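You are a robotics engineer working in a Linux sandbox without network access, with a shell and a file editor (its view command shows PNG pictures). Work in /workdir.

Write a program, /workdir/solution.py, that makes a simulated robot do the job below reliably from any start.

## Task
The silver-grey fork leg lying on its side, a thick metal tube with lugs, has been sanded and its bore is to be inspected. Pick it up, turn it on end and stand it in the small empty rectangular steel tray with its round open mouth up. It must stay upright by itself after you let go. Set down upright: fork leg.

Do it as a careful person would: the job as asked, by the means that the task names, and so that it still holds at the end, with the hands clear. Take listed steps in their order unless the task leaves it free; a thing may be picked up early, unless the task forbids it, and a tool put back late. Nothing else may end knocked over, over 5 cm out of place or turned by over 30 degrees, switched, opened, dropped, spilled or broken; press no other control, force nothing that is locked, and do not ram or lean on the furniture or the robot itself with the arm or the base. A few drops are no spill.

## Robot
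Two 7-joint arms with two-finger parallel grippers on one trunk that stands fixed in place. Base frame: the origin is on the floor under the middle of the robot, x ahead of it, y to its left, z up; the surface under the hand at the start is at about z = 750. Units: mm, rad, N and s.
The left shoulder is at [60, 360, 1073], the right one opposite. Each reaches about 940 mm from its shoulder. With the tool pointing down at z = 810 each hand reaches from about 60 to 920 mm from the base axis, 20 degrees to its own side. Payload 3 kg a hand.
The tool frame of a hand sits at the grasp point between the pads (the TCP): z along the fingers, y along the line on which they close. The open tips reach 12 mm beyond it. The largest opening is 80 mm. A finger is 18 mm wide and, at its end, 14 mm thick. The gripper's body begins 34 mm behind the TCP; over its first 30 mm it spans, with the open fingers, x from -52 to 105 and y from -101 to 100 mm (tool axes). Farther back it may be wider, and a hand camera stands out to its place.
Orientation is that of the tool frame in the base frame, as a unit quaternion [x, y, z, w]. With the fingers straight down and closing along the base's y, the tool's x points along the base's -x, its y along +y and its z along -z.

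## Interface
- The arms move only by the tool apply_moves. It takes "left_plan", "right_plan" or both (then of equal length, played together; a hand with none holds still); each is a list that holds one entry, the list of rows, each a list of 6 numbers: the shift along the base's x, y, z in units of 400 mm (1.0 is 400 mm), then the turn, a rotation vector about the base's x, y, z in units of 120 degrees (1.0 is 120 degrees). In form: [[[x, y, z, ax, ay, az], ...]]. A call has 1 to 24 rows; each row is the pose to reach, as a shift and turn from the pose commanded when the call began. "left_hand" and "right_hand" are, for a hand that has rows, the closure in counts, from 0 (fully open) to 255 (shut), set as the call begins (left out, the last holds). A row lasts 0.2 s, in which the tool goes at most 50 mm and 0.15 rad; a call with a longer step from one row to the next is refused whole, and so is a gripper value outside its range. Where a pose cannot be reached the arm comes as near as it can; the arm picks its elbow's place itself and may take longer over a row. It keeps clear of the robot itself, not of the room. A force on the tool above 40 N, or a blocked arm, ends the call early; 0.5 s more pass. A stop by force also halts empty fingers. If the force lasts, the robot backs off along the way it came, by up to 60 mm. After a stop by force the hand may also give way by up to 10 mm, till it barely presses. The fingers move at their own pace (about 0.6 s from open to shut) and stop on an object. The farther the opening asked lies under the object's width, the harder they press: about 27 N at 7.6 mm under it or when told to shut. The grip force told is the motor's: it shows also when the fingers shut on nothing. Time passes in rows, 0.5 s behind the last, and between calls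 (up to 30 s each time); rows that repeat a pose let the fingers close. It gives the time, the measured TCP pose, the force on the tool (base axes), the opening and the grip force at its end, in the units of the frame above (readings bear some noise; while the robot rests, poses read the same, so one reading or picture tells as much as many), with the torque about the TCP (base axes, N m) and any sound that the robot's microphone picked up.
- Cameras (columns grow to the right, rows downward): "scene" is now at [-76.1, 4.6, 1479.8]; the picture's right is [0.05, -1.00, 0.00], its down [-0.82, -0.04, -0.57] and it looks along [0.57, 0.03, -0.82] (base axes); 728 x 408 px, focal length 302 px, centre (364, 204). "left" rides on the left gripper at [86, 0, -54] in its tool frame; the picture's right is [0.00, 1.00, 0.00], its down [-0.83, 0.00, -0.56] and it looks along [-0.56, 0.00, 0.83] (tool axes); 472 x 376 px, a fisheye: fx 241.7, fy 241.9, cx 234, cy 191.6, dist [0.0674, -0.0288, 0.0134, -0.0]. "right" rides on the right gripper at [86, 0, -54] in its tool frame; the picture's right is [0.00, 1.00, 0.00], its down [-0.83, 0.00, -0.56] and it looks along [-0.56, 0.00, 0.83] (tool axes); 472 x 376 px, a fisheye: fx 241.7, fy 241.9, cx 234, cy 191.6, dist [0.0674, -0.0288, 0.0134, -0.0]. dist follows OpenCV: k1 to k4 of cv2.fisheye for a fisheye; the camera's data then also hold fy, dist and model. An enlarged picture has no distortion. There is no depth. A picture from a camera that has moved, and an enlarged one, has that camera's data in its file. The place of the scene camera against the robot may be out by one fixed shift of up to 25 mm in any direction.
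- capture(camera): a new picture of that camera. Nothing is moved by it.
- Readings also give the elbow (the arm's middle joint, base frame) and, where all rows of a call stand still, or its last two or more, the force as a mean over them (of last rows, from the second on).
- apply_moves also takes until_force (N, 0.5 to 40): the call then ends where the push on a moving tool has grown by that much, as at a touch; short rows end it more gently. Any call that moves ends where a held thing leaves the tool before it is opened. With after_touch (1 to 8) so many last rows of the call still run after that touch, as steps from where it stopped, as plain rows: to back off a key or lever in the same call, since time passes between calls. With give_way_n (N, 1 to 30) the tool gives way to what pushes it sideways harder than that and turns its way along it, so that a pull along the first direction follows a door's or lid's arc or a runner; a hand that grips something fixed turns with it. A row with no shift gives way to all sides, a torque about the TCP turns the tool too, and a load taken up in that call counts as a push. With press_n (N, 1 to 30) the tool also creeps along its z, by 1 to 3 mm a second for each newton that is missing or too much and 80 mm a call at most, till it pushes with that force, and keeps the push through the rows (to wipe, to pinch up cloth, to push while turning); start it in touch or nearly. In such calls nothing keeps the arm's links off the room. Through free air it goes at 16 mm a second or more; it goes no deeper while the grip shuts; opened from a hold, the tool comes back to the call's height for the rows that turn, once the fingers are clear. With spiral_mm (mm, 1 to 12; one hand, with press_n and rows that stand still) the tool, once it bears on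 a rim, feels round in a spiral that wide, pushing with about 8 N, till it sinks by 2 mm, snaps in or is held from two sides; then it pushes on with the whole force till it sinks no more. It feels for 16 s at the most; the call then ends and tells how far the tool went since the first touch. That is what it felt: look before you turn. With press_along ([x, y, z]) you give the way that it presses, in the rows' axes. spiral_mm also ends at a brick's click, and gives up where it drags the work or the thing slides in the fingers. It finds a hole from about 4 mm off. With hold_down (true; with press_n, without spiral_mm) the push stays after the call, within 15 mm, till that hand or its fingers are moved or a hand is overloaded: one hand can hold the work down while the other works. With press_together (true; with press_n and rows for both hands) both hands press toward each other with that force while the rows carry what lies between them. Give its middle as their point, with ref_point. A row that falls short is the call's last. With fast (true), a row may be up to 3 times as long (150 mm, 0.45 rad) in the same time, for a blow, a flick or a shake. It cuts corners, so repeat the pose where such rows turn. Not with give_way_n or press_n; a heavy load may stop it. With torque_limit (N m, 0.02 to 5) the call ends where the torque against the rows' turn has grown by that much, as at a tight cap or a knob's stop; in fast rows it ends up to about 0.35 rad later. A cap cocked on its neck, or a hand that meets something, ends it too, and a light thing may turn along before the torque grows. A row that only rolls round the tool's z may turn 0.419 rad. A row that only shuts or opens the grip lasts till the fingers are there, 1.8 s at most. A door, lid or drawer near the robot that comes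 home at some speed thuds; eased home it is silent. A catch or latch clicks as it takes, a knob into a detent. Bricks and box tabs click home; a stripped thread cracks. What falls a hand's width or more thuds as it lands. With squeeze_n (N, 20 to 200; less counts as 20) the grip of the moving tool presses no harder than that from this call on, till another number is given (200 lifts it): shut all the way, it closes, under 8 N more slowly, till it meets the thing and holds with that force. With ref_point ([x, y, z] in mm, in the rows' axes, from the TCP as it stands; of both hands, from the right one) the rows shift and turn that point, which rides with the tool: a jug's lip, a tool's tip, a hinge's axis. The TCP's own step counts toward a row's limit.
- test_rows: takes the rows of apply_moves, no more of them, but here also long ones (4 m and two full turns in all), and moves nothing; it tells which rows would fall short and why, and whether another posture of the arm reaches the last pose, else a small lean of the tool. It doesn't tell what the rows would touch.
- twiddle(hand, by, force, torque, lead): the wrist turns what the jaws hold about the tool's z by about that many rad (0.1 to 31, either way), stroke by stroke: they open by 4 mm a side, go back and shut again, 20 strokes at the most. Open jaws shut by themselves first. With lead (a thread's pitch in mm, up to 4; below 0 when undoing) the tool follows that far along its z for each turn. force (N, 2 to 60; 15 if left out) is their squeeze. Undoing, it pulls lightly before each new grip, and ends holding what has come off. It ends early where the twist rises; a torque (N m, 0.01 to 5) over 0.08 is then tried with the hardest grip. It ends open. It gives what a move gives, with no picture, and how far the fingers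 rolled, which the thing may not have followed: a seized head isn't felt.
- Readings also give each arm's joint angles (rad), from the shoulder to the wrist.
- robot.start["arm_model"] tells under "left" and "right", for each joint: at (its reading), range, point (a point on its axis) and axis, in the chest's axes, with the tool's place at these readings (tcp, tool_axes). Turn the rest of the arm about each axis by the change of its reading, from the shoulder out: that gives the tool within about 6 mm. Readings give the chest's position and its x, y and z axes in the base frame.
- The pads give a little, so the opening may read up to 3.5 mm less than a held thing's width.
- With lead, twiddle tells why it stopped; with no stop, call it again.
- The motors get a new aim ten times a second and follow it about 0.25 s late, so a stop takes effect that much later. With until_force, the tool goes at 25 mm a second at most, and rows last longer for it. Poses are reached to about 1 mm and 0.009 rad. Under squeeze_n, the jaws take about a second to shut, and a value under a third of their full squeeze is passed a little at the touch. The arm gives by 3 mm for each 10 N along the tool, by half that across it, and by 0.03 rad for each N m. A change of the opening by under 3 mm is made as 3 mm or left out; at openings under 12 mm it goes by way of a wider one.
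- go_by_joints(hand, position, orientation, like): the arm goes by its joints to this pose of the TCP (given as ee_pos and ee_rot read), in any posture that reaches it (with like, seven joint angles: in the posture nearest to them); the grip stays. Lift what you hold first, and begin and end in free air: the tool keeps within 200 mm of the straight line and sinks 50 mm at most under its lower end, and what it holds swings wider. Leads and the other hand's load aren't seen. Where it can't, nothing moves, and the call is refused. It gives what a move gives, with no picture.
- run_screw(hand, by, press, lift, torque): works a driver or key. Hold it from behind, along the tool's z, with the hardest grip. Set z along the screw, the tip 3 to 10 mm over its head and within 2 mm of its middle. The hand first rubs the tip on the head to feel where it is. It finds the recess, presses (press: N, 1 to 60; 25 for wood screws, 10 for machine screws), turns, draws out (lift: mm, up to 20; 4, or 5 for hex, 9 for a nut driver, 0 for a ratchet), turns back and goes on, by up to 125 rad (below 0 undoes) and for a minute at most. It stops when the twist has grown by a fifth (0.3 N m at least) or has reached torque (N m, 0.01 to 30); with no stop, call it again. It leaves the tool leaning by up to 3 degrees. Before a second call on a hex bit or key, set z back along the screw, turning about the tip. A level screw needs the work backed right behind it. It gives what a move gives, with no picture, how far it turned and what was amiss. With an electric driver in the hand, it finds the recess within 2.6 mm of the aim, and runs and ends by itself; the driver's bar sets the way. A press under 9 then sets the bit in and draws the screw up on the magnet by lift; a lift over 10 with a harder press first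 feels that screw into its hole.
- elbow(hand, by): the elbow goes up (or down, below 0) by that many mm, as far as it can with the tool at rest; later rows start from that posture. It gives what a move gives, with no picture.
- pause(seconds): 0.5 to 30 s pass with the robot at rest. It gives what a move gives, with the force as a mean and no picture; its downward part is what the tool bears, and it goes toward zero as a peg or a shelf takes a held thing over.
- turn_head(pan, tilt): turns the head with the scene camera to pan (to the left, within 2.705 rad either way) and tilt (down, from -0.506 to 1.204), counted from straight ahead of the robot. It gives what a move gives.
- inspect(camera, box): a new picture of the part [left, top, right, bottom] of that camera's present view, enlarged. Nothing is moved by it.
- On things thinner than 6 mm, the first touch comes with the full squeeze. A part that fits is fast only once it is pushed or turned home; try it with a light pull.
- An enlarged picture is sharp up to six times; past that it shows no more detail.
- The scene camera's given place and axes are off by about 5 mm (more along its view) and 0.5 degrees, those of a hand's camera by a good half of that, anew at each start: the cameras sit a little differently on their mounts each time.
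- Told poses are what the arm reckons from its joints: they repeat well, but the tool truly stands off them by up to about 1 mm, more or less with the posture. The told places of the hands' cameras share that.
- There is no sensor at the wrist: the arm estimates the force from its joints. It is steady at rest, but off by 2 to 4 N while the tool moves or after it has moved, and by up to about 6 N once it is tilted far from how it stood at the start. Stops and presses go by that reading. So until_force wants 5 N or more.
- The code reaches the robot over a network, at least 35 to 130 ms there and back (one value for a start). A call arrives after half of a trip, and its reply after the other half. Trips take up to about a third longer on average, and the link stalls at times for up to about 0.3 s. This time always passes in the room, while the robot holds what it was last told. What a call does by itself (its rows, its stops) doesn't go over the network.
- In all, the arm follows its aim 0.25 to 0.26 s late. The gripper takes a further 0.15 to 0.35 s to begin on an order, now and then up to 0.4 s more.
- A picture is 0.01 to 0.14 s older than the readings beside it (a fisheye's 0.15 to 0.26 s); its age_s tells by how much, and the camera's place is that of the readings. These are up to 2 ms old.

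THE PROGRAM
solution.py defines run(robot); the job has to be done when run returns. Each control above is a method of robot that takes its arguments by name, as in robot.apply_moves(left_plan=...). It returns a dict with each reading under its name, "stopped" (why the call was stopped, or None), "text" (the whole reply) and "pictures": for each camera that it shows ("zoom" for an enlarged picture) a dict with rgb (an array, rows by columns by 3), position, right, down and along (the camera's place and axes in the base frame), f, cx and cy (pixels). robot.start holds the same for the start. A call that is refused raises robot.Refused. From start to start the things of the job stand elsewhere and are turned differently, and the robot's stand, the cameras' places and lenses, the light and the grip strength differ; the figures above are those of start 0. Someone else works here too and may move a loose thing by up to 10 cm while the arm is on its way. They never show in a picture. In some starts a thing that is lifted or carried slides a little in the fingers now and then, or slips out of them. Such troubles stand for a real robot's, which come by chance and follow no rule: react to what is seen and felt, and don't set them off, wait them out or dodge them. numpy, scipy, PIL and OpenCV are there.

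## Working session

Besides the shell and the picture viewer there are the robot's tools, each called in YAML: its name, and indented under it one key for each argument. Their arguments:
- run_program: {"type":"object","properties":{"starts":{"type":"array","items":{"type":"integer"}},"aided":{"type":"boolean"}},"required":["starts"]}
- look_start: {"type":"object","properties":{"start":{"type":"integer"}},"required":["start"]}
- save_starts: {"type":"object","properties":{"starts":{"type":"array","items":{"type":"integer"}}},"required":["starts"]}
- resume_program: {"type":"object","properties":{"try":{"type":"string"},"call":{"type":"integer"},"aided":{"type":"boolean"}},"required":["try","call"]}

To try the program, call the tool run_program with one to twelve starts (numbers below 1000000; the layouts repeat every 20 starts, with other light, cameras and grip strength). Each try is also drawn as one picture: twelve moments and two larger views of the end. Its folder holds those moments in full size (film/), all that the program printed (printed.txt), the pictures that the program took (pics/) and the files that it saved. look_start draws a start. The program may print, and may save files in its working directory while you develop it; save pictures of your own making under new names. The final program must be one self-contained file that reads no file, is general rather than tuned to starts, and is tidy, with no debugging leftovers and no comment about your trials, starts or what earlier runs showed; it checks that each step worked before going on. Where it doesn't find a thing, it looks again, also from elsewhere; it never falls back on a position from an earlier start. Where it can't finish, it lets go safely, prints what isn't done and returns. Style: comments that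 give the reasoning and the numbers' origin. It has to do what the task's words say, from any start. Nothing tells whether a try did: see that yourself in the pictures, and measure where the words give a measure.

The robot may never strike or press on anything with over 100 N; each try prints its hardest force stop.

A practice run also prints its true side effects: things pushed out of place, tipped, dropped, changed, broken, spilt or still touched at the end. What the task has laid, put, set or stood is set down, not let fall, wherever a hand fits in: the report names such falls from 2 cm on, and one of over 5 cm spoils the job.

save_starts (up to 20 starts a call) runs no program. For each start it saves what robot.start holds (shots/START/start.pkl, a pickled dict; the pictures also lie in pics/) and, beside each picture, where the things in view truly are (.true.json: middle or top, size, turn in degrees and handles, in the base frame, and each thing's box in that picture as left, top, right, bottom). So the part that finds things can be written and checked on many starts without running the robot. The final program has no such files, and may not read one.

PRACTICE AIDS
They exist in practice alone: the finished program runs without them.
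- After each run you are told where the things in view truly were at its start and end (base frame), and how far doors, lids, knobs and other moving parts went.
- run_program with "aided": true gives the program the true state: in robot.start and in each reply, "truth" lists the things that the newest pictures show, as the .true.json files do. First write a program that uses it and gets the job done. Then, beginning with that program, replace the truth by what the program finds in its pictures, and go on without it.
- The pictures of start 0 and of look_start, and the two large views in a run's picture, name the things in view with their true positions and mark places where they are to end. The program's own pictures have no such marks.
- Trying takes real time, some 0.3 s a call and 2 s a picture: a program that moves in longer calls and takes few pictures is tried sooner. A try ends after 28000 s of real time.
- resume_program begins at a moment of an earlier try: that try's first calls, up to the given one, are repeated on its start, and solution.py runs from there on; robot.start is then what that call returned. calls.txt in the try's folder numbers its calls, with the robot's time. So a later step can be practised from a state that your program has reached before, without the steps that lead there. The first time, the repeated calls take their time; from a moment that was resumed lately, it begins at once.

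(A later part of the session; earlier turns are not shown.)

```bash
cd /workdir; sed -n 1,420p solution.py
```

```text
"""Stand the fork leg upright, open mouth up, in the small empty steel tray.

The leg and the tray are grey on a grey bench, so both are found by their outlines:
the edges of a small 3-D model are matched to the edges in the pictures.  One hand
takes the leg from above, turns it on end and carries it over the tray.  The leg may
swing or slide between the pads, and it stands only within about 5 degrees of plumb
(half its 28 mm foot over the 150 mm height of its balance point), so its lean is
measured and taken out before the fingers open.  After any setback the hand lays the
leg down or draws back, and the job begins again with a fresh look.

Units are mm, N and degrees.  Poses are 4 x 4 matrices in the base frame.
"""
import copy
import itertools

import cv2
import numpy as np
from scipy import fft
from scipy.spatial import ConvexHull
from scipy.spatial.transform import Rotation

X, Y, Z = np.eye(3)
BENCH = 750.0            # height of the work surface, as given with the job
SIDE = {"left": 1, "right": -1}
OTHER = {"left": "right", "right": "left"}


class Setback(Exception):
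    """A step did not work; the message says what was seen or felt."""


# ---------------------------------------------------------------- geometry

def shift(vector):
    pose = np.eye(4)
    pose[:3, 3] = vector
    return pose


def turn(axis, degrees=1.0):
    pose = np.eye(4)
    pose[:3, :3] = Rotation.from_rotvec(np.multiply(axis, degrees), degrees=True).as_matrix()
    return pose


def placed(pose, point):
    """The same orientation at another point."""
    return shift(point - pose[:3, 3]) @ pose


def carry_points(pose, points):
    return np.asarray(points, float) @ pose[:3, :3].T + pose[:3, 3]


def unit(vector):
    return vector / np.linalg.norm(vector, axis=-1, keepdims=True)


def heading(vector):
    return np.degrees(np.arctan2(vector[1], vector[0]))


def wrap(degrees):
    return (degrees + 180) % 360 - 180


def angle_between(a, b):
    return np.degrees(np.arccos(np.clip(unit(a) @ unit(b), -1, 1)))


def rotation_to(start, goal):
    """Rotation vector (base axes, degrees) from one pose's orientation to another's."""
    return Rotation.from_matrix(goal[:3, :3] @ start[:3, :3].T).as_rotvec(degrees=True)


def distance(a, b):
    return np.linalg.norm(a[:3, 3] - b[:3, 3])


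def twist(a, b):
    return np.linalg.norm(rotation_to(a, b))


def backed_off(tool, way):
    return tool @ shift(-way * Z)


def raised_to(pose, height):
    return shift(max(0, height - pose[2, 3]) * Z) @ pose


# ---------------------------------------------------------------- the two things

class Shape:
    """A union of convex parts, each given by its corners, with points along its edges."""

    def __init__(self, parts, spacing):
        self.corners = np.vstack(parts)
        self.radius = np.linalg.norm(self.corners, axis=1).max()
        self.faces, samples = [], []
        for corners in parts:
            hull = ConvexHull(corners)
            self.faces.append(np.unique(hull.equations.round(5), axis=0))
            for i, k in itertools.product(range(len(hull.simplices)), range(3)):
                j = hull.neighbors[i, k]
                normals = hull.equations[[i, j], :3]
                if j < i or normals[0] @ normals[1] > 0.9999:
                    continue
                a, b = corners[np.delete(hull.simplices[i], k)]
                length = np.linalg.norm(b - a)
                count = max(1, round(length / spacing))
                samples += [[*(a + (b - a) * (n + 0.5) / count), *(b - a) / count, *normals.ravel()]
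                            for n in range(count)]
        self.points, self.spans, self.normal_a, self.normal_b = np.hsplit(np.array(samples), 4)
        self.sharp = (self.normal_a * self.normal_b).sum(1) < 0.8    # a fold of over 37 degrees

    def edges(self, pose, eye):
        """Points and spans (base frame) of the outline and sharp folds seen from `eye`."""
        eye = carry_points(np.linalg.inv(pose), eye)
        front_a = ((eye - self.points) * self.normal_a).sum(1) > 0
        front_b = ((eye - self.points) * self.normal_b).sum(1) > 0
        index = np.flatnonzero((front_a ^ front_b) | (front_a & front_b & self.sharp))
        for faces in self.faces:
            # A point is hidden where its line of sight has a stretch inside a part.
            points = self.points[index] + 0.05 * (self.normal_a[index] + self.normal_b[index])
            rate = (eye - points) @ faces[:, :3].T + 1e-9
            crossing = -(points @ faces[:, :3].T + faces[:, 3]) / rate
            enters = np.where(rate < 0, crossing, 0).max(1)
            leaves = np.where(rate > 0, crossing, 1).min(1)
            index = index[enters >= leaves]
        return carry_points(pose, self.points[index]), self.spans[index] @ pose[:3, :3].T


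# The fingers (18 mm wide) take the leg this far from its foot: 5 mm clear of the lug that
# ends at 161 mm, and above the balance point, so that the leg hangs once it is on end.
GRIP_AT = 175.0
LEG_LENGTH = 323.0
LEG_WIDTH = 39.0
FOOT = np.array([-GRIP_AT, 0, 0])
REST_PITCH = 1.06        # lying down, the wide mouth props its end up by this angle
REST_HEIGHT = 22.4       # and the axis at the grip is this far above the bench


def leg_shape():
    """The leg as triangulated from close-ups: x runs from foot to mouth, the origin at the grip."""
    def bar(x0, x1, half_y, half_z, bevel):
        return [(x, sy * y, sz * z) for x in (x0, x1) for sy in (-1, 1) for sz in (-1, 1)
                for y, z in ((half_y, half_z - bevel), (half_y - bevel, half_z))]

    def tube(*rings):
        return [(x, r * np.cos(a), r * np.sin(a)) for x, r in rings for a in np.arange(32) * np.pi / 16]

    def boss(x, y, r, z0, z1):
        return [(x + r * np.cos(a), y + r * np.sin(a), z) for z in (z0, z1) for a in np.arange(14) * np.pi / 7]

    parts = [bar(0, 34, 18.1, 14.2, 1),                                # axle block, the foot
             bar(33, 180.5, 19.5, 19.5, 4),                            # square shank
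             tube((179, 19.3), (268, 19.3)),                           # round tube
             tube((261.5, 18.6), (287.4, 24.4), (LEG_LENGTH, 24.4)),   # flared mouth
             tube((318, 16.5), (LEG_LENGTH + 0.2, 16.5)),              # rim of the bore
             boss(15.3, 0, 6, -14.4, 14.4)]                            # rims of the axle hole
    for x, y in ((87.6, -35.2), (152.6, -35.2), (227.8, 35.3)):        # lugs and their holes
        parts += [boss(x, y, 8.5, -13.7, 1.8), boss(x, y, 3.7, -13.9, 2.0)]
    return Shape([np.array(part) + FOOT for part in parts], spacing=3.0)


TRAY_FLOOR = BENCH + 4.0
TRAY_RIM = 32.0
TRAY_OUTER = np.array([141.0, 103.0])   # half length and half width of its rim
TRAY_FLAT = np.array([100.0, 62.0])     # and of its flat floor


def tray_shape():
    """The outer and inner edge of the tray's rim as triangulated; the origin is on the bench."""
    def plate(half_x, half_y, r, z):
        angles = np.radians([quarter + step for quarter in (0, 90, 180, 270) for step in (0.1, 22, 45, 68, 89.9)])
        return np.array([(np.sign(c) * (half_x - r) + r * c, np.sign(s) * (half_y - r) + r * s, height)
                         for c, s in zip(np.cos(angles), np.sin(angles)) for height in (z - 0.3, z)])

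    return Shape([plate(*TRAY_OUTER, 32, TRAY_RIM), plate(*TRAY_OUTER - 11.5, 20, TRAY_RIM + 0.2)], spacing=5.0)


LEG = leg_shape()
TRAY = tray_shape()


def lean_of(leg):
    return angle_between(leg[:3, 0], Z)


def made_plumb(leg):
    """The turn about the origin that takes the leg's lean out."""
    return turn(unit(np.cross(leg[:3, 0], Z) + 1e-12), lean_of(leg))


def floor_of(tray):
    return np.array([*tray[:2, 3], TRAY_FLOOR])


def over_floor(leg, tray, margin):
    """Whether the middle of the leg's foot is `margin` inside the tray's flat floor."""
    return (abs(carry_points(np.linalg.inv(tray) @ leg, FOOT)[:2]) < TRAY_FLAT - margin).all()


# ---------------------------------------------------------------- pictures

def edge_field(image):
    """Edge direction as a complex number of doubled angle; its size is 0 in grain, 1 on a clear edge.

    Doubling makes light-to-dark and dark-to-light alike, and clutter averages out to 0.
    Also returns the structure tensor (xx, yy, xy) in units of the picture's own grain.
    """
    gx, gy = cv2.Sobel(image, -1, 1, 0), cv2.Sobel(image, -1, 0, 1)
    xx, yy, xy = (gx * gx).sum(2), (gy * gy).sum(2), (gx * gy).sum(2)
    power = xx + yy
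    grain = 6 * np.median(power[power > 0]) + 100 if power.any() else 1.0
    return (xx - yy + 2j * xy) / (power + grain), np.dstack([xx, yy, xy]) / grain


def sample(image, pixels):
    pixels = pixels.astype(np.float32)
    return cv2.remap(image, pixels[..., 0], pixels[..., 1], cv2.INTER_LINEAR, borderMode=cv2.BORDER_REPLICATE)


class View:
    """One picture, with the rods (end, end, radius) of the robot that may stand in it."""

    def __init__(self, camera, picture, rods, error):
        self.camera, self.picture, self.rods, self.error = camera, picture, rods, error
        self.eye = np.array(picture["position"], float)
        self.axes = np.array([picture["right"], picture["down"], picture["along"]], float)
        self.rgb = np.asarray(picture["rgb"], np.float32)
        self.tensor = edge_field(cv2.GaussianBlur(self.rgb, (0, 0), 1.0))[1].astype(np.float32)

    def shifted(self, offset):
        """The same picture with the head camera taken to stand `offset` farther on."""
        view = copy.copy(self)
        view.error = self.error + [*offset, 0, 0, 0]
        return view

    def facing(self, point):
        """The plane through a point that is square to the line of sight."""
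        plane = shift(point)
        plane[:3, :3] = self.axes.T
        return plane

    def true_eye(self, error):
        # A hand camera's offset turns with it; most of the head camera's is fixed in the room.
        return self.eye + (error[:3] if self.camera == "scene" else error[:3] @ self.axes)

    def project(self, points, error):
        """Pixels of points for a camera that is out by `error` (shift, rotation vector)."""
        q = (points - self.true_eye(error)) @ (turn(error[3:])[:3, :3] @ self.axes).T
        off_axis = np.hypot(q[..., 0], q[..., 1]) + 1e-9
        angle = np.arctan2(off_axis, q[..., 2])
        picture = self.picture
        if picture.get("model") == "fisheye":
            angle = np.minimum(angle, 1.5)
            radius = angle * (1 + sum(k * angle ** (2 * n + 2) for n, k in enumerate(picture["dist"])))
        else:
            radius = np.tan(np.minimum(angle, 1.5))
        focal = np.array([picture["f"], picture.get("fy", picture["f"])])
        return q[..., :2] * (radius / off_axis)[..., None] * focal + [picture["cx"] - 0.5, picture["cy"] - 0.5]

    def scale(self, points):
        """Pixels per millimetre at these points."""
        return self.picture["f"] / np.linalg.norm(points - self.eye, axis=-1)

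    def shows(self, points, error):
        """Which points are inside the picture and not behind a part of the robot."""
        pixels = self.project(points, error)
        size = np.array(self.rgb.shape[1::-1])
        seen = ((pixels > 3) & (pixels < size - 4)).all(-1)
        if self.picture.get("model") == "fisheye":      # the lens leaves the corners black
            seen &= np.linalg.norm(pixels - size / 2, axis=-1) < 0.55 * size[0]
        eye = self.true_eye(error)
        rays = points - eye
        for a, b, radius in self.rods:
            for share in np.linspace(0, 1, 2 + int(1.5 * np.linalg.norm(b - a) / radius)):
                ball = a + share * (b - a) - eye
                nearest = np.clip(rays @ ball / (rays * rays).sum(-1), 0, 1)
                seen &= np.linalg.norm(rays * nearest[..., None] - ball, axis=-1) > radius
        return seen

    def outline(self, shape, pose, error):
        """The model's edges in view: points, pixels, normals in the picture, seen lengths (mm)."""
        points, spans = shape.edges(pose, self.true_eye(error))
        seen = self.shows(points, error)
        points, spans = points[seen], spans[seen]
        pixels = self.project(points, error)
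        along = self.project(points + spans, error) - pixels + 1e-9
        lengths = np.linalg.norm(along, axis=1) / self.scale(points)
        return points, pixels, unit(along) @ [[0, 1], [-1, 0]], lengths

    def profiles(self, pixels, normals, offsets):
        """Edge power across and along the model's edges, at offsets (pixels) along their normals."""
        xx, yy, xy = np.moveaxis(sample(self.tensor, pixels[:, None] + offsets[..., None] * normals[:, None]), 2, 0)
        nx, ny = normals[:, :1], normals[:, 1:]
        across = xx * nx * nx + yy * ny * ny + 2 * xy * nx * ny
        return across, xx + yy - across

    def score(self, shape, pose, error):
        """How much of the model's edges the picture bears out: about 0 by chance, 1 at best."""
        points, pixels, normals, lengths = self.outline(shape, pose, error)
        if lengths.sum() < 100:
            return 0.0
        play = np.maximum(0.7, 0.4 * self.scale(points))        # the models are good to 0.4 mm
        across, along = self.profiles(pixels, normals, play[:, None] * [-1, 0, 1])
        return np.average(((across - along) / (across + along + 1)).max(1), weights=lengths)


def sweep(view, shape, poses, plane, half, count):
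    """Slide each pose over the xy plane of `plane`, up to `half` mm; the best few as (score, pose).

    The picture is rectified onto the plane, where sliding is a correlation.
    """
    cell = 3.0
    n = fft.next_fast_len(int(2 * (half + shape.radius + 20) / cell))
    steps = (np.arange(2 * n) - n - 0.5) * cell / 2
    grid = carry_points(plane, np.dstack([*np.meshgrid(steps, steps), np.zeros((2 * n, 2 * n))]))
    smooth = cv2.GaussianBlur(view.rgb, (0, 0), max(0.7, 0.4 * cell * view.scale(plane[:3, 3])))
    field = edge_field(sample(smooth, view.project(grid, view.error)))[0]
    field = cv2.GaussianBlur(np.dstack([field.real, field.imag]), (0, 0), 1.3)[1::2, 1::2] @ [1, 1j]
    spectrum = fft.fft2((field * view.shows(grid[1::2, 1::2], view.error)).astype(np.complex64))

    eye = view.true_eye(view.error)
    to_plane = np.linalg.inv(plane)
    local_eye = carry_points(to_plane, eye)

    def cast(points):
        rays = carry_points(to_plane, points) - local_eye
        return (local_eye[:2] - rays[:, :2] * local_eye[2] / rays[:, 2:]) @ [1, 1j]

    best, which = np.full((n, n), -1.0), np.zeros((n, n), int)
    for k, pose in enumerate(poses):
        points, spans = shape.edges(pose, eye)
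        spots = cast(points)
        along = cast(points + spans) - spots + 1e-9
        template = np.zeros((n, n), np.complex64)
        np.add.at(template, (np.round(spots.imag / cell).astype(int) % n, np.round(spots.real / cell).astype(int) % n),
                  -along ** 2 / abs(along))
        match = fft.ifft2(spectrum * fft.fft2(template).conj()).real / abs(along).sum()
        which[match > best] = k
        best = np.maximum(best, match)

    u, v = np.meshgrid(steps[1::2], steps[1::2])
    best[np.maximum(abs(u), abs(v)) > half] = -1
    peaks = []
    for _ in range(count):
        peak = np.unravel_index(best.argmax(), best.shape)
        peaks.append((best[peak], shift(plane[:3, :2] @ [u[peak], v[peak]]) @ poses[which[peak]]))
        best[np.hypot(u - u[peak], v - v[peak]) < 20] = -1
    return peaks


class Match:
    """A pose fitted to the edges in some views, together with the errors of their cameras.

    `slack` tells how far the pose may plausibly go from `guess`, along and about the axes of
    `frame` (its own if not given); `doubt` tells the same of each camera's error.
    """

    def __init__(self, shape, guess, slack, views, doubt, frame=None):
        self.frame = guess if frame is None else frame
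        self.in_frame = np.linalg.inv(self.frame) @ guess
        errors = {view.camera: view.error for view in views}
        self.cameras = list(errors)
        prior = np.concatenate([np.zeros(6), *errors.values()])
        spread = np.concatenate([slack, *(doubt[camera] for camera in errors)])
        state = prior.copy()
        for reach in (4.0, 3.0, 2.0, 1.5, 1.0, 0.7, 0.5):       # mm within which edges attract
            normal, right = np.diag(spread ** -2.0), (prior - state) * spread ** -2.0
            for view in views:
                rows, gaps = self.pulls(shape, view, state, reach)
                normal += rows.T @ rows
                right += rows.T @ gaps
            state += np.linalg.solve(normal, right)
        self.pose, self.errors = self.unpack(state)
        self.scores = [view.score(shape, self.pose, self.errors[view.camera]) for view in views]
        self.score = np.mean(self.scores)

    def unpack(self, state):
        errors = dict(zip(self.cameras, state[6:].reshape(-1, 6)))
        return self.frame @ shift(state[:3]) @ turn(state[3:6]) @ self.in_frame, errors

    def pulls(self, shape, view, state, reach):
        """Weighted linear equations that draw the model's edges onto the picture's nearest ones."""
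        pose, errors = self.unpack(state)
        points, pixels, normals, lengths = view.outline(shape, pose, errors[view.camera])
        if not len(points):
            return np.zeros((0, len(state))), np.zeros(0)
        width = np.maximum(1.2, reach * view.scale(points))
        ladder = np.linspace(-2.5, 2.5, 41)
        across, along = view.profiles(pixels, normals, width[:, None] * ladder)
        crest = (across > np.roll(across, 1, 1)) & (across >= np.roll(across, -1, 1)) & (abs(ladder) < 2.5)
        appeal = crest * np.maximum(across - along, 0) / (across + along + 1) * np.exp(-ladder ** 2 / 2)
        gaps = width * ladder[appeal.argmax(1)]
        # Errors along one edge go together, so only every 25 mm of it counts as a new measurement.
        weights = np.sqrt(appeal.max(1) * lengths / 25) / (0.5 * width)

        own_points = carry_points(np.linalg.inv(pose), points)
        rows = np.zeros((len(points), len(state)))
        first = 6 + 6 * self.cameras.index(view.camera)
        for k in (*range(6), *range(first, first + 6)):
            pose, errors = self.unpack(state + 0.01 * np.eye(len(state))[k])
            moved = view.project(carry_points(pose, own_points), errors[view.camera])
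            rows[:, k] = ((moved - pixels) * normals).sum(1) / 0.01
        return rows * weights[:, None], gaps * weights


def best_of(matches):
    return max(matches, key=lambda match: match.score)


# ---------------------------------------------------------------- the robot

DOWN = np.diag([-1.0, 1.0, -1.0, 1.0])      # fingers down, hand camera on the robot's side
FREE, LADEN, GENTLE = (45, 7.0), (25, 4.5), (10, 2.0)       # mm and degrees a row
FEELING = (2.5, 0.5)
```

```bash
cd /workdir; sed -n 421,730p solution.py
```

```text
# How far a camera may be out (shift, rotation), from the figures given with the robot.
HAND_CAMERA_DOUBT = np.array([2.0, 2.0, 2.5, 0.25, 0.25, 0.25])
HEAD_CAMERA_DOUBT = np.array([15.0, 15.0, 15.0, 0.3, 0.3, 0.3])
TRUSTED = dict.fromkeys(("scene", "left", "right"), np.full(6, 1e-3))


class Body:
    """Moves the arms and takes pictures; keeps the latest readings."""

    def __init__(self, robot):
        self.robot = robot
        self.reading = robot.start
        self.commanded = {hand: self.tool(hand) for hand in SIDE}
        chest = np.array(robot.start["chest position"])
        self.shoulder = {hand: chest + robot.start["arm_model"][hand]["point"][0] for hand in SIDE}
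        self.head = robot.start["pictures"]["scene"]
        self.error = {camera: np.zeros(6) for camera in TRUSTED}
        self.doubt = {"scene": HEAD_CAMERA_DOUBT, "left": HAND_CAMERA_DOUBT, "right": HAND_CAMERA_DOUBT}

    def tool(self, hand):
        rotation = Rotation.from_quat(self.reading[hand + "_ee_rot"])
        return shift(self.reading[hand + "_ee_pos"]) @ turn(rotation.as_rotvec(degrees=True))

    def gap(self, hand):
        return self.reading[hand + "_finger_gap"]

    def plan(self, hand, poses):
        start = self.commanded[hand]
        rows = [[*(pose[:3, 3] - start[:3, 3]) / 400, *rotation_to(start, pose) / 120] for pose in poses]
        return {hand + "_plan": [np.round(rows, 6).tolist()]}

    def reaches(self, hand, poses):
        reply = self.robot.test_rows(**self.plan(hand, poses))
        return "would fall short" not in reply["text"]

    def play(self, hand, poses, **options):
        """One call of the arm; returns why it ended early or short, or None."""
        self.reading = self.robot.apply_moves(**self.plan(hand, poses), **options)
        tool, trouble = self.tool(hand), self.reading["stopped"]
        if not trouble and (distance(tool, poses[-1]) > 8 or twist(tool, poses[-1]) > 3):
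            trouble = "the arm fell short of its aim"
        self.commanded[hand] = tool if trouble else poses[-1]
        return trouble

    def move(self, hand, waypoints, pace, **options):
        """Straight lines through the waypoints; returns why that ended early, or None."""
        poses, start = [], self.commanded[hand]
        for goal in waypoints:
            way, rotation = goal[:3, 3] - start[:3, 3], rotation_to(start, goal)
            count = int(max(np.linalg.norm(way) / pace[0], np.linalg.norm(rotation) / pace[1])) + 1
            poses += [placed(turn(rotation, share) @ start, start[:3, 3] + share * way)
                      for share in np.arange(1, count + 1) / count]
            start = goal
        for part in np.array_split(np.array(poses), (len(poses) + 23) // 24):
            trouble = self.play(hand, part, **options)
            if trouble:
                return trouble
        return None

    def go(self, hand, waypoints, pace, **options):
        trouble = self.move(hand, waypoints, pace, **options)
        if trouble:
            raise Setback(f"the {hand} hand did not get there: {trouble}")

    def unwind_to(self, hand, pose):
        """Go by the joints into a posture like the first; over many straight lines the posture drifts."""
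        self.reading = self.robot.go_by_joints(hand=hand, position=pose[:3, 3].tolist(),
                                               orientation=Rotation.from_matrix(pose[:3, :3]).as_quat().tolist(),
                                               like=list(self.robot.start[hand + "_joint angles"]))
        self.commanded[hand] = self.tool(hand)

    @staticmethod
    def closure(hand, gap):
        return {hand + "_hand": round(255 * (1 - gap / 80))}

    def open_to(self, hand, gap):
        """Five still rows (1 s) cover the fingers' delay and their way."""
        self.play(hand, [self.commanded[hand]] * 5, **self.closure(hand, gap))

    def wait(self, seconds):
        self.reading = self.robot.pause(seconds=seconds)

    def rods(self, camera):
        """Both arms as thick lines, to tell what they hide from a camera."""
        rods = []
        for hand in SIDE:
            tool, finger = self.tool(hand), self.gap(hand) / 2 + 9
            elbow, wrist = np.array(self.reading[hand + "_elbow"]), carry_points(tool, -207 * Z)
            own = [((0, 0, -240), (0, 0, -120), 52), ((0, -72, -62), (0, 72, -62), 30),
                   ((0, finger, -30), (0, finger, 3), 11), ((0, -finger, -30), (0, -finger, 3), 11)]
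            if camera != hand:
                own.append(((86, 0, -56), (40, 0, -110), 20))
                rods += [(self.shoulder[hand], elbow, 85), (elbow, wrist, 75)]
            rods += [(carry_points(tool, a), carry_points(tool, b), radius) for a, b, radius in own]
        return rods

    def hand_view(self, hand):
        picture = self.robot.capture(camera=hand)["pictures"][hand]
        return View(hand, picture, self.rods(hand), self.error[hand])

    def head_view(self, point, radius):
        """Aim the head at a point and enlarge the picture to `radius` mm above and below it."""
        sight = point - self.head["position"]
        tilt = np.arctan2(-sight[2], np.hypot(sight[0], sight[1]))
        self.reading = self.robot.turn_head(pan=float(np.radians(heading(sight))), tilt=float(min(tilt, 1.2)))
        height, width = self.head["rgb"].shape[:2]
        share = min(1.0, self.head["f"] * radius / np.linalg.norm(sight) / (height / 2))
        box = [round(size / 2 * (1 + side * share)) for side in (-1, 1) for size in (width, height)]
        picture = self.robot.inspect(camera="scene", box=box)["pictures"]["zoom"]
        return View("scene", picture, self.rods("scene"), self.error["scene"])


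# ---------------------------------------------------------------- finding things

# The share of a model's edges that a picture has to bear out.  Shadow and grey on grey take up
# to a third from a thing that is there; clutter that happens to line up gives a little over half.
# Less will do where the thing's place is known beforehand, as chance then has fewer draws.
PLAINLY_SEEN, SEEN, STILL_SEEN = 0.7, 0.63, 0.45

# How far a fit may move each guess: mm along, then degrees about x, y and z.
LYING = np.array([20, 20, 6, 10, 3, 10])
STANDING = np.array([1, 10, 10, 10, 2, 2])
IN_FINGERS = np.array([15, 0.7, 3, 3, 8, 0.5])      # it slides along the pads and swings about them
ON_BENCH = np.array([20, 20, 1, 0.3, 0.3, 10])

# Lift and pitch of the lying leg.  After a fall it may also lie across the tray or with either end
# on its rim, and be rolled: with a lug on the bench or on the rim, and either side up.
FLAT = [(0, 0)]
FALLEN = [(0, 0), (TRAY_RIM / 4, 0), (TRAY_RIM, 0), (TRAY_RIM / 2, 8), (TRAY_RIM / 2, -8)]
FALLEN_ROLLS = (-23, 23, 0, 180, 130, -130)


def lying_candidates(view, point, half, count, rests=FLAT, roll=0):
    plane = shift([point[0], point[1], BENCH + REST_HEIGHT])
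    poses = [plane @ shift(lift * Z) @ turn(Z, yaw) @ turn(Y, -REST_PITCH - pitch) @ turn(X, roll)
             for lift, pitch in rests for yaw in range(0, 360, 3)]
    return sweep(view, LEG, poses, plane, half, count)


def lying_leg_near(view, point):
    """The leg's pose within 15 cm of a point, or None; tried end for end and either side up."""
    swapped = shift((LEG_LENGTH - 2 * GRIP_AT) * X) @ turn(Z, 180)
    matches = []
    for rests, roll in [(FLAT, 0)] + [(FALLEN, roll) for roll in FALLEN_ROLLS]:
        matches += [Match(LEG, pose @ swap @ turn(X, flip), LYING, [view], TRUSTED)
                    for _, pose in lying_candidates(view, point, 150, 5, rests, roll)
                    for swap in (np.eye(4), swapped) for flip in (0, 180)]
        match = best_of(matches)
        if match.score > PLAINLY_SEEN:
            break
    return match.pose if match.score > SEEN else None


def held_leg(view, tool, held):
    """The leg's pose as its hand's camera shows it, or None; `held` is how it last sat in the tool.

    Its long edges tell how it has swung and sunk toward the fingertips, then its lugs how far it has slid.
    """
    def fit(guesses):
        return best_of(Match(LEG, guess, IN_FINGERS, [view], TRUSTED, tool) for guess in guesses)

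    square = seated(tool @ held, tool)
    match = fit([tool @ held] + [tool @ shift(sink * Z) @ turn(Y, swing) @ square
                                 for sink in (0, 12, 24) for swing in range(-10, 16, 5)])
    match = fit(match.pose @ shift(slide * X) for slide in (0, 12, -12, -24, -36))
    return match.pose if match.score > STILL_SEEN else None


def standing_leg_near(view, leg):
    """The pose of the leg on its foot within 4 cm of the upright pose `leg`, or None."""
    leg = placed(made_plumb(leg) @ leg, np.array([*leg[:2, 3], TRAY_FLOOR + GRIP_AT]))
    guesses, eye = [leg], view.true_eye(view.error)
    rolled = [leg @ turn(X, roll) for roll in range(-45, 46, 15)]
    for _, pose in sweep(view, LEG, rolled, view.facing(leg[:3, 3]), 40, 3):
        sight = pose[:3, 3] - eye
        guesses.append(placed(pose, eye + sight * (leg[2, 3] - eye[2]) / sight[2]))
    match = best_of(Match(LEG, guess, STANDING, [view], TRUSTED) for guess in guesses)
    return match.pose if match.score > STILL_SEEN and lean_of(match.pose) < 3 else None


def tray_candidates(view, point, half, count):
    middle = shift([point[0], point[1], BENCH])
    poses = [middle @ turn(Z, yaw) for yaw in range(0, 180, 3)]
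    return sweep(view, TRAY, poses, middle @ shift(TRAY_RIM * Z), half, count)


def tray_near(view, point):
    """The tray's pose within 15 cm of a point, or None."""
    match = best_of(Match(TRAY, pose, ON_BENCH, [view], TRUSTED) for _, pose in tray_candidates(view, point, 150, 3))
    return match.pose if match.score > SEEN else None


def floor_clutter(view, tray):
    """How much the brightness of a tray's floor changes over 3 mm: 3 % on bare steel, 20 % under tools."""
    x, y = np.meshgrid(*(np.arange(12 - half, half - 12, 3.0) for half in TRAY_FLAT))
    floor = carry_points(tray, np.dstack([x, y, np.full(x.shape, TRAY_FLOOR - BENCH)]))
    patch = sample(view.rgb, view.project(floor, view.error))
    return np.median(np.hypot(*np.gradient(np.log(patch + 20), axis=(0, 1))).max(2))


def empty_tray_near(view, point):
    tray = tray_near(view, point)
    return tray if tray is not None and floor_clutter(view, tray) < 0.1 else None


# ---------------------------------------------------------------- poses of the hand

CLEARANCE = TRAY_RIM + 10    # of the carried leg over the bench: low, in case it slips out
DROOP = 18.0                 # the leg can swing this far, foot down, before it meets the gripper
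SLIDE = 30.0                 # room for it to slide foot first through the fingers
PLUMB = 1.2                  # lean at which the fingers may open, a quarter of the tipping angle
OPENING = 66.0               # 13 mm to spare on each side of the leg, and narrow among the clutter
FINGERTIPS = [(x, y * (OPENING / 2 + 14), 12) for x in (-9, 9) for y in (-1, 1)]


def park_pose(hand):
    """Out to the side and high: clear of the head camera's view and of the other arm."""
    return placed(DOWN, np.array([330.0, 680.0 * SIDE[hand], 1230.0]))


def overlook_pose(point, way, bearing=0):
    """Fingers down, with the hand camera looking at the point from `way` mm along `bearing`."""
    return shift(point) @ turn(Z, bearing) @ shift([86 - 0.56 * way, 0, 0.83 * way - 54]) @ DOWN


def grasp_pose(leg, lean):
    """Fingers across the lying leg, the hand camera toward the mouth, so that it ends up on top."""
    along = leg[:3, 0]
    across = unit(np.cross(along, Z))
    pose = shift(leg[:3, 3])
    pose[:3, :3] = np.column_stack([along, across, np.cross(along, across)])
    pose = pose @ turn(X, lean)
    # The tips stay 5 mm off the bench, and a lug that points up 3 mm off the gripper's body.
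    for_tips = BENCH + 5 - carry_points(pose, FINGERTIPS)[:, 2].min()
    for_body = -31 - carry_points(np.linalg.inv(pose) @ leg, LEG.corners)[:, 2].min()
    return backed_off(pose, max(0, for_tips, for_body))


def seated(leg, tool):
    """The leg in the tool's frame once the pads have centred it and lie flat on two of its sides."""
    held = np.linalg.inv(tool) @ leg
    return shift(held[:3, 3] * [1, 0, 1]) @ turn(X, 90 * round(heading(held[1:3, 1]) / 90))


def depth_in_fingers(held):
    """How far beyond the grasp point the leg's axis passes between the pads."""
    return held[2, 3] - held[0, 3] * held[2, 0] / held[0, 0]


def azimuth_of(tool):
    """The way the fingers point once the hand has tipped the leg up about their closing line."""
    return heading(np.cross(Z, tool[:3, 1]))


def upright_pose(held, foot, azimuth):
    """The tool's pose, pointing along `azimuth`, that holds the leg plumb with its foot at a point."""
    tool = turn(Z, azimuth) @ turn(Y, -90) @ turn(X, 180)
    tool = made_plumb(tool @ held) @ tool
    return shift(foot - carry_points(tool @ held, FOOT)) @ tool


def carry_path(grasp, held, tray, swing):
    """From the lifted leg to the upright one over the tray, turning by `swing` about the vertical.

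    A long swing is mostly made first, while the last wrist joint alone can make it.
    """
    goal = upright_pose(held, floor_of(tray), azimuth_of(grasp) + swing)
    tipping = rotation_to(grasp, turn(Z, -swing) @ goal)
    delay = max(0.0, 1 - 70 / max(abs(swing), 1))
    path = []
    for share in np.linspace(0, 1, 9):
        tipped = np.clip((share - delay) / (1 - delay), 0, 1)
        pose = turn(Z, swing * share) @ turn(tipping, tipped) @ grasp
        pose = placed(pose, grasp[:3, 3] + share * (goal[:3, 3] - grasp[:3, 3]))
        lowest = min(carry_points(pose @ turn(Y, droop) @ held, LEG.corners - SLIDE * X)[:, 2].min()
                     for droop in (0, DROOP))
        path.append(raised_to(shift((BENCH + CLEARANCE - lowest) * Z) @ pose, grasp[2, 3] + CLEARANCE))
    return path


# ---------------------------------------------------------------- the job

class Job:
    def __init__(self, robot):
        self.body = Body(robot)
        self.hand = "left"      # the hand at work
        self.tray = None        # the tray's pose as last seen
        self.held = None        # the leg's pose in the tool's frame while it is held
        self.path = []          # the way along which it is carried
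        self.released = None    # its pose when it last left the fingers
        self.approach = None    # the hand, and the angle across the head camera's sight, to stand it with
        self.abandoned = []     # the approaches with which the hand got stuck

    def attempt(self):
        """The whole job from a fresh look; raises Setback at the first step that does not work."""
        self.park(self.hand)
        self.park(OTHER[self.hand])
        if self.released is not None and lean_of(self.released) < DROOP and self.stands():
            return
        leg = self.survey()
        self.pick(leg)
        self.carry()
        self.stand()
        self.let_go()
        self.body.wait(2)       # a leg that is going to topple does so within a second
        if not self.stands():
            raise Setback("the leg is not seen standing in the tray")

    # -- looking
```

```bash
cd /workdir; sed -n 731,1032p solution.py
```

```text
    def park(self, hand):
        """Up out of the clutter, slanting homeward since a stretched arm cannot rise straight, and away."""
        tool, park = self.body.commanded[hand], park_pose(hand)
        if distance(tool, park) > 5:
            self.body.go(hand, [raised_to(shift(0.2 * (park - tool)[:3, 3]) @ tool, BENCH + 280)], FREE)
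            self.body.unwind_to(hand, park)

    def bench_views(self):
        """Ever more views of the bench within reach, each with the patches to search in it."""
        def patches(y, offsets):
            return [(x, y + offset) for x in (700, 400) for offset in offsets]

        def from_hand(hand, point):
            # From 500 mm the fingers pass over anything as tall as the leg on end.
            self.body.go(hand, [overlook_pose(point, 500)], FREE)
            view = self.body.hand_view(hand)
            self.park(hand)
            return view

        if self.released is not None:       # the leg is most likely near where it left the fingers
            spot = np.array([*self.released[:2, 3], BENCH])
            yield self.body.head_view(spot, 300), [spot]
            yield from_hand(self.hand, spot), [spot]
        yield self.body.head_view(np.array([650.0, 0, BENCH]), 400), patches(0, (0, -300, 300))
        for y in (-450, 450):
            yield self.body.head_view(np.array([600.0, y, BENCH]), 350), patches(y, (-150, 150))
        for hand, side in SIDE.items():
            yield from_hand(hand, np.array([650.0, 150 * side, BENCH])), patches(150 * side, (-150, 150))

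    def search(self, view, patches, candidates, confirm):
        """Take a closer look at the three most promising spots of a view."""
        spots = [spot for patch in patches for spot in candidates(view, patch, 170, 2)]
        for _, pose in sorted(spots, key=lambda spot: -spot[0])[:3]:
            found = confirm(self.body.head_view(pose[:3, 3], 210) if view.camera == "scene" else view, pose[:3, 3])
            if found is not None:
                return found
        return None

    def survey(self):
        """Find the tray and return the lying leg's pose; the head camera may be out by some 30 mm."""
        leg = tray = None
        if self.tray is not None:       # once known, it need not be empty: the leg may have fallen in
            tray = tray_near(self.body.head_view(self.tray[:3, 3], 260), self.tray[:3, 3])
        for view, patches in self.bench_views():
            if tray is None:
                tray = self.search(view, patches, tray_candidates, empty_tray_near)
            if leg is None:
                leg = self.search(view, patches, lying_candidates, lying_leg_near)
            if tray is not None and leg is not None:
                self.tray = tray
                return leg
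        raise Setback(f"the {'fork leg' if leg is None else 'empty tray'} was not found")

    # -- picking up

    def choose(self, leg, hands, overlook):
        """The hand, its lean and its swing about the vertical with which every pose is in reach.

        Best are fingers straight down, a short swing, and at the end fingers that point across
        the head camera's line of sight, which shows it the leg's swing in the fingers.  An
        approach that has had to be abandoned gives way to the next best.
        """
        sight = heading(floor_of(self.tray) - self.body.head["position"])
        options = []
        for hand, lean, across in itertools.product(hands, (0, 10, -10, 20, -20), (80, 60, 40)):
            distrust = sum(160 if angle == across else 100 for tried, angle in self.abandoned if tried == hand)
            short = wrap(sight - SIDE[hand] * across - heading(leg[:3, 0]))
            for swing in (short, short - np.copysign(360, short)):
                if abs(swing) < 300:    # the last joint has 330 degrees in all
                    options.append((15 * abs(lean) + abs(swing) - 2 * across + distrust, hand, lean, swing, across))
        for _, hand, lean, swing, across in sorted(options):
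            grasp = grasp_pose(leg, lean)
            held = seated(leg, grasp)
            down = upright_pose(held, floor_of(self.tray), azimuth_of(grasp) + swing)
            poses = [overlook(lean), backed_off(grasp, 130), grasp, *carry_path(grasp, held, self.tray, swing), down]
            if self.body.reaches(hand, [*poses, backed_off(down, 120)]):
                self.approach = hand, across
                return hand, lean, swing
        raise Setback("no hand can bring the leg from there to the tray")

    def pick(self, leg):
        """Look from above and from close by, as the leg may have been moved, and shut the fingers on it."""
        body, spot = self.body, leg[:3, 3]

        def overlook(lean, bearing=0):
            return overlook_pose(spot, 300 + 6 * abs(lean), bearing)

        hand, lean, _ = self.choose(leg, SIDE, overlook)
        self.hand = hand
        for bearing in (0, -45 * SIDE[hand]):
            body.go(hand, [overlook(lean, bearing)], FREE, **body.closure(hand, OPENING))
            far = body.hand_view(hand)
            leg = lying_leg_near(far, spot)
            if leg is not None:
                break
        else:
            raise Setback("the hand camera does not show the leg")
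        _, lean, swing = self.choose(leg, [hand], lambda lean: body.commanded[hand])

        body.go(hand, [backed_off(grasp_pose(leg, lean), way) for way in (130, 60)], FREE)
        near = self.check_unmoved(leg)
        # Two views with the hand turned between them also tell how its camera is mounted.
        match = Match(LEG, leg, LYING, [far, near], body.doubt)
        leg, error = match.pose, match.errors[hand]
        # They cannot tell its height, but a leg that lies flat can: 9 mm is the most it is out by.
        drop = leg[2, 3] - BENCH - REST_HEIGHT
        if abs(drop) < 9 and abs(90 - lean_of(leg) - REST_PITCH) < 0.8:
            leg, error = shift(-drop * Z) @ leg, error - [*(drop * near.axes @ Z), 0, 0, 0]
        body.error[hand] = error

        grasp = grasp_pose(leg, lean)
        body.go(hand, [backed_off(grasp, 40)], GENTLE)
        trouble = body.move(hand, [grasp], GENTLE, until_force=10)
        if distance(body.tool(hand), grasp) > 8:       # nearer than that, the pads still cover the axis
            self.abandoned.append(self.approach)
            self.nudge_from_rim()
            raise Setback(f"the fingers did not get round the leg: {trouble}")
        self.check_unmoved(leg)
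        body.open_to(hand, 0)
        if not self.grips():
            raise Setback(f"the fingers stopped {body.gap(hand):.0f} mm apart, not on the leg's sides")
        self.held, self.released = seated(leg, body.tool(hand)), None
        self.path = carry_path(body.commanded[hand], self.held, self.tray, swing)

    def nudge_from_rim(self):
        """If a finger has come down on the tray's rim, push the leg away with it to make room."""
        tool = self.body.commanded[self.hand]
        for side in (-1, 1):
            tip = carry_points(np.linalg.inv(self.tray) @ tool, [0, side * (OPENING / 2 + 7), 12])
            if abs(max(abs(tip[:2]) - TRAY_OUTER)) < 30:        # the most that the head camera is out by
                away = -side * 50 * unit(tool[:3, 1] * [1, 1, 0])
                self.body.move(self.hand, [shift(4 * Z) @ tool, shift(4 * Z + away) @ tool], GENTLE, until_force=15)
                return

    def check_unmoved(self, leg):
        """Returns the hand camera's view if it shows the leg within the 13 mm that the fingers spare."""
        view = self.body.hand_view(self.hand)
        match = Match(LEG, leg, LYING, [view], TRUSTED)
        if match.score < STILL_SEEN or distance(match.pose, leg) > 10:
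            raise Setback("the leg is no longer where it was seen")
        return view

    def grips(self):
        """The pads may read 3.5 mm less than the leg's width; across its corners it is 10 mm wider."""
        return -4 < self.body.gap(self.hand) - LEG_WIDTH < 10

    def check_grip(self):
        if not self.grips():
            raise Setback("the leg has slipped out of the fingers")

    def carry(self):
        """Lift the leg, see that it still sits well between the pads, and turn it on end over the tray."""
        body, hand = self.body, self.hand
        body.go(hand, self.path[:1], GENTLE)
        self.check_grip()
        tool = body.tool(hand)
        leg = held_leg(body.hand_view(hand), tool, self.held)
        if leg is not None:
            before, self.held = self.held, np.linalg.inv(tool) @ leg
            if depth_in_fingers(self.held) - depth_in_fingers(before) > 12:     # the pads end there
                raise Setback("the leg has sunk to the fingertips")
        body.go(hand, self.path[1:], LADEN)

    # -- setting down

    def measure_held(self):
        """See how the leg sits in the fingers; returns the head camera's view, corrected by it."""
        body, hand = self.body, self.hand
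        self.check_grip()
        tool, close = body.tool(hand), body.hand_view(hand)
        leg = held_leg(close, tool, self.held)
        leg, views = (tool @ self.held, []) if leg is None else (leg, [close])

        # The hand camera looks along the leg and reads its lean to a degree or two; the head camera
        # sees it from the side.  Whatever shift it sees against the hand is its own error.
        side = body.head_view(carry_points(leg, -70 * X), 260)
        swung = [placed(turn(tool[:3, 1], swing) @ leg, leg[:3, 3]) for swing in np.arange(-18, 19, 1.5)]
        spots = [leg] + [pose for _, pose in sweep(side, LEG, swung, side.facing(leg[:3, 3]), 50, 3)]
        match = best_of(Match(LEG, placed(spot, leg[:3, 3]), IN_FINGERS,
                              [side.shifted(leg[:3, 3] - spot[:3, 3]), *views], body.doubt, tool) for spot in spots)
        if min(match.scores) > STILL_SEEN:
            leg = match.pose
            side.error = body.error["scene"] = match.errors["scene"]
        elif not views:
            raise Setback("neither camera shows the leg in the hand")
        self.held = np.linalg.inv(tool) @ leg
        return side

    def stand(self):
        """Bring the leg plumb over the tray's middle and lower it until the floor bears it."""
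        body, hand = self.body, self.hand
        touched = False
        for _ in range(10):
            view = self.measure_held()
            tray = tray_near(view, self.tray[:3, 3])
            if tray is None:
                raise Setback("the tray is no longer where it was seen")
            self.tray, leg = tray, body.tool(hand) @ self.held
            height = carry_points(leg, FOOT)[2] - TRAY_FLOOR
            if not over_floor(leg, tray, 35):       # half the foot's diagonal, and 12 mm for errors
                self.hover(height, BENCH + CLEARANCE + SLIDE - TRAY_FLOOR)
            elif height > 25 or lean_of(leg) > PLUMB:
                self.hover(height, 15)
            elif not touched:
                touched = self.touch_down(height)
                continue
            else:
                return
            touched = False
        raise Setback("the leg would not stay plumb on the tray's floor")

    def hover(self, height, goal):
        """From `height` to `goal` over the floor's middle, plumb, turning the hand only if reach asks it."""
        body, hand = self.body, self.hand
        tool = body.commanded[hand]
        lifted = shift(max(0, goal - height) * Z) @ tool
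        for swing in (0, 15, -15, 30, -30, 45, -45):
            down = upright_pose(self.held, floor_of(self.tray), azimuth_of(tool) + swing)
            poses = [lifted, shift(goal * Z) @ down]
            if body.reaches(hand, [*poses, down, backed_off(down, 70)]):
                return body.go(hand, poses, GENTLE)
        raise Setback("the tray is out of this hand's reach")

    def touch_down(self, height):
        """Lower the leg until something takes its 7 N of weight; tells whether that is the floor.

        The force reading drifts by some newtons, so a stop that comes more than 4 mm early
        counts only if a second push gets no deeper.
        """
        body, hand = self.body, self.hand
        expected = body.tool(hand)[2, 3] - height
        bottom = shift(-(max(height, 0) + 12) * Z) @ body.commanded[hand]
        for _ in range(3):
            before = body.tool(hand)[2, 3]
            stopped = body.move(hand, [bottom], FEELING, until_force=6)
            self.check_grip()
            now = body.tool(hand)[2, 3]
            if not stopped or now < expected + 4 or now > before - 2:
                return bool(stopped)
        return False

    def let_go(self):
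        """Open, and draw the fingers straight back: slowly until their tips are past the lugs."""
        body, hand = self.body, self.hand
        self.released, self.held = body.tool(hand) @ self.held, None
        body.open_to(hand, 80)
        if body.gap(hand) < OPENING:
            raise Setback("the fingers did not open")
        body.go(hand, [backed_off(body.commanded[hand], 60)], GENTLE)
        body.move(hand, [backed_off(body.commanded[hand], 60)], LADEN)

    def stands(self):
        """Whether the head camera, or else a hand's, shows the leg on its foot in the tray."""
        body, shank = self.body, carry_points(self.released, -70 * X)
        for camera in ("scene", self.hand, OTHER[self.hand]):
            view = body.head_view(shank, 260) if camera == "scene" else body.hand_view(camera)
            leg = standing_leg_near(view, self.released)
            if leg is not None:
                tray = tray_near(view, self.tray[:3, 3])
                return over_floor(leg, self.tray if tray is None else tray, 0)
        return False

    # -- after a setback

    def withdraw(self):
        """Leave the leg lying safely and the hand empty and clear, whatever it was doing."""
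        body, hand = self.body, self.hand
        body.wait(1)            # the fingers close up and a fallen leg comes to rest
        if self.held is not None:
            if self.grips():
                self.lay_back()
            self.released, self.held = body.tool(hand) @ self.held, None
        if body.gap(hand) < OPENING - 5:
            body.open_to(hand, OPENING)
        if body.tool(hand)[2, 3] < BENCH + LEG_LENGTH:
            body.move(hand, [backed_off(body.commanded[hand], 80)], GENTLE)

    def lay_back(self):
        """Carry the leg back to the free place that it came from, and lower it until it is borne."""
        body, hand = self.body, self.hand
        tool = body.commanded[hand]
        nearest = int(np.argmin([distance(pose, tool) + 3 * twist(pose, tool) for pose in self.path]))
        if nearest:
            self.abandoned.append(self.approach)
            # 100 mm higher than it came: the leg can slide that far before its flare catches.
            way_back = [shift(100 * Z) @ pose for pose in self.path[nearest::-1]]
            body.move(hand, [raised_to(tool, way_back[0][2, 3]), *way_back], LADEN)
        tool = body.commanded[hand]
        body.move(hand, [shift((BENCH + REST_HEIGHT - tool[2, 3]) * Z) @ tool], GENTLE, until_force=10)


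def run(robot):
    job = Job(robot)
    for _ in range(8):
        try:
            job.attempt()
            print("The fork leg stands upright in the tray, mouth up.")
            return
        except (Setback, robot.Refused) as setback:
            print("Setback:", setback)
            job.withdraw()
    print("Not done: the fork leg has not been stood upright in the tray.")
```

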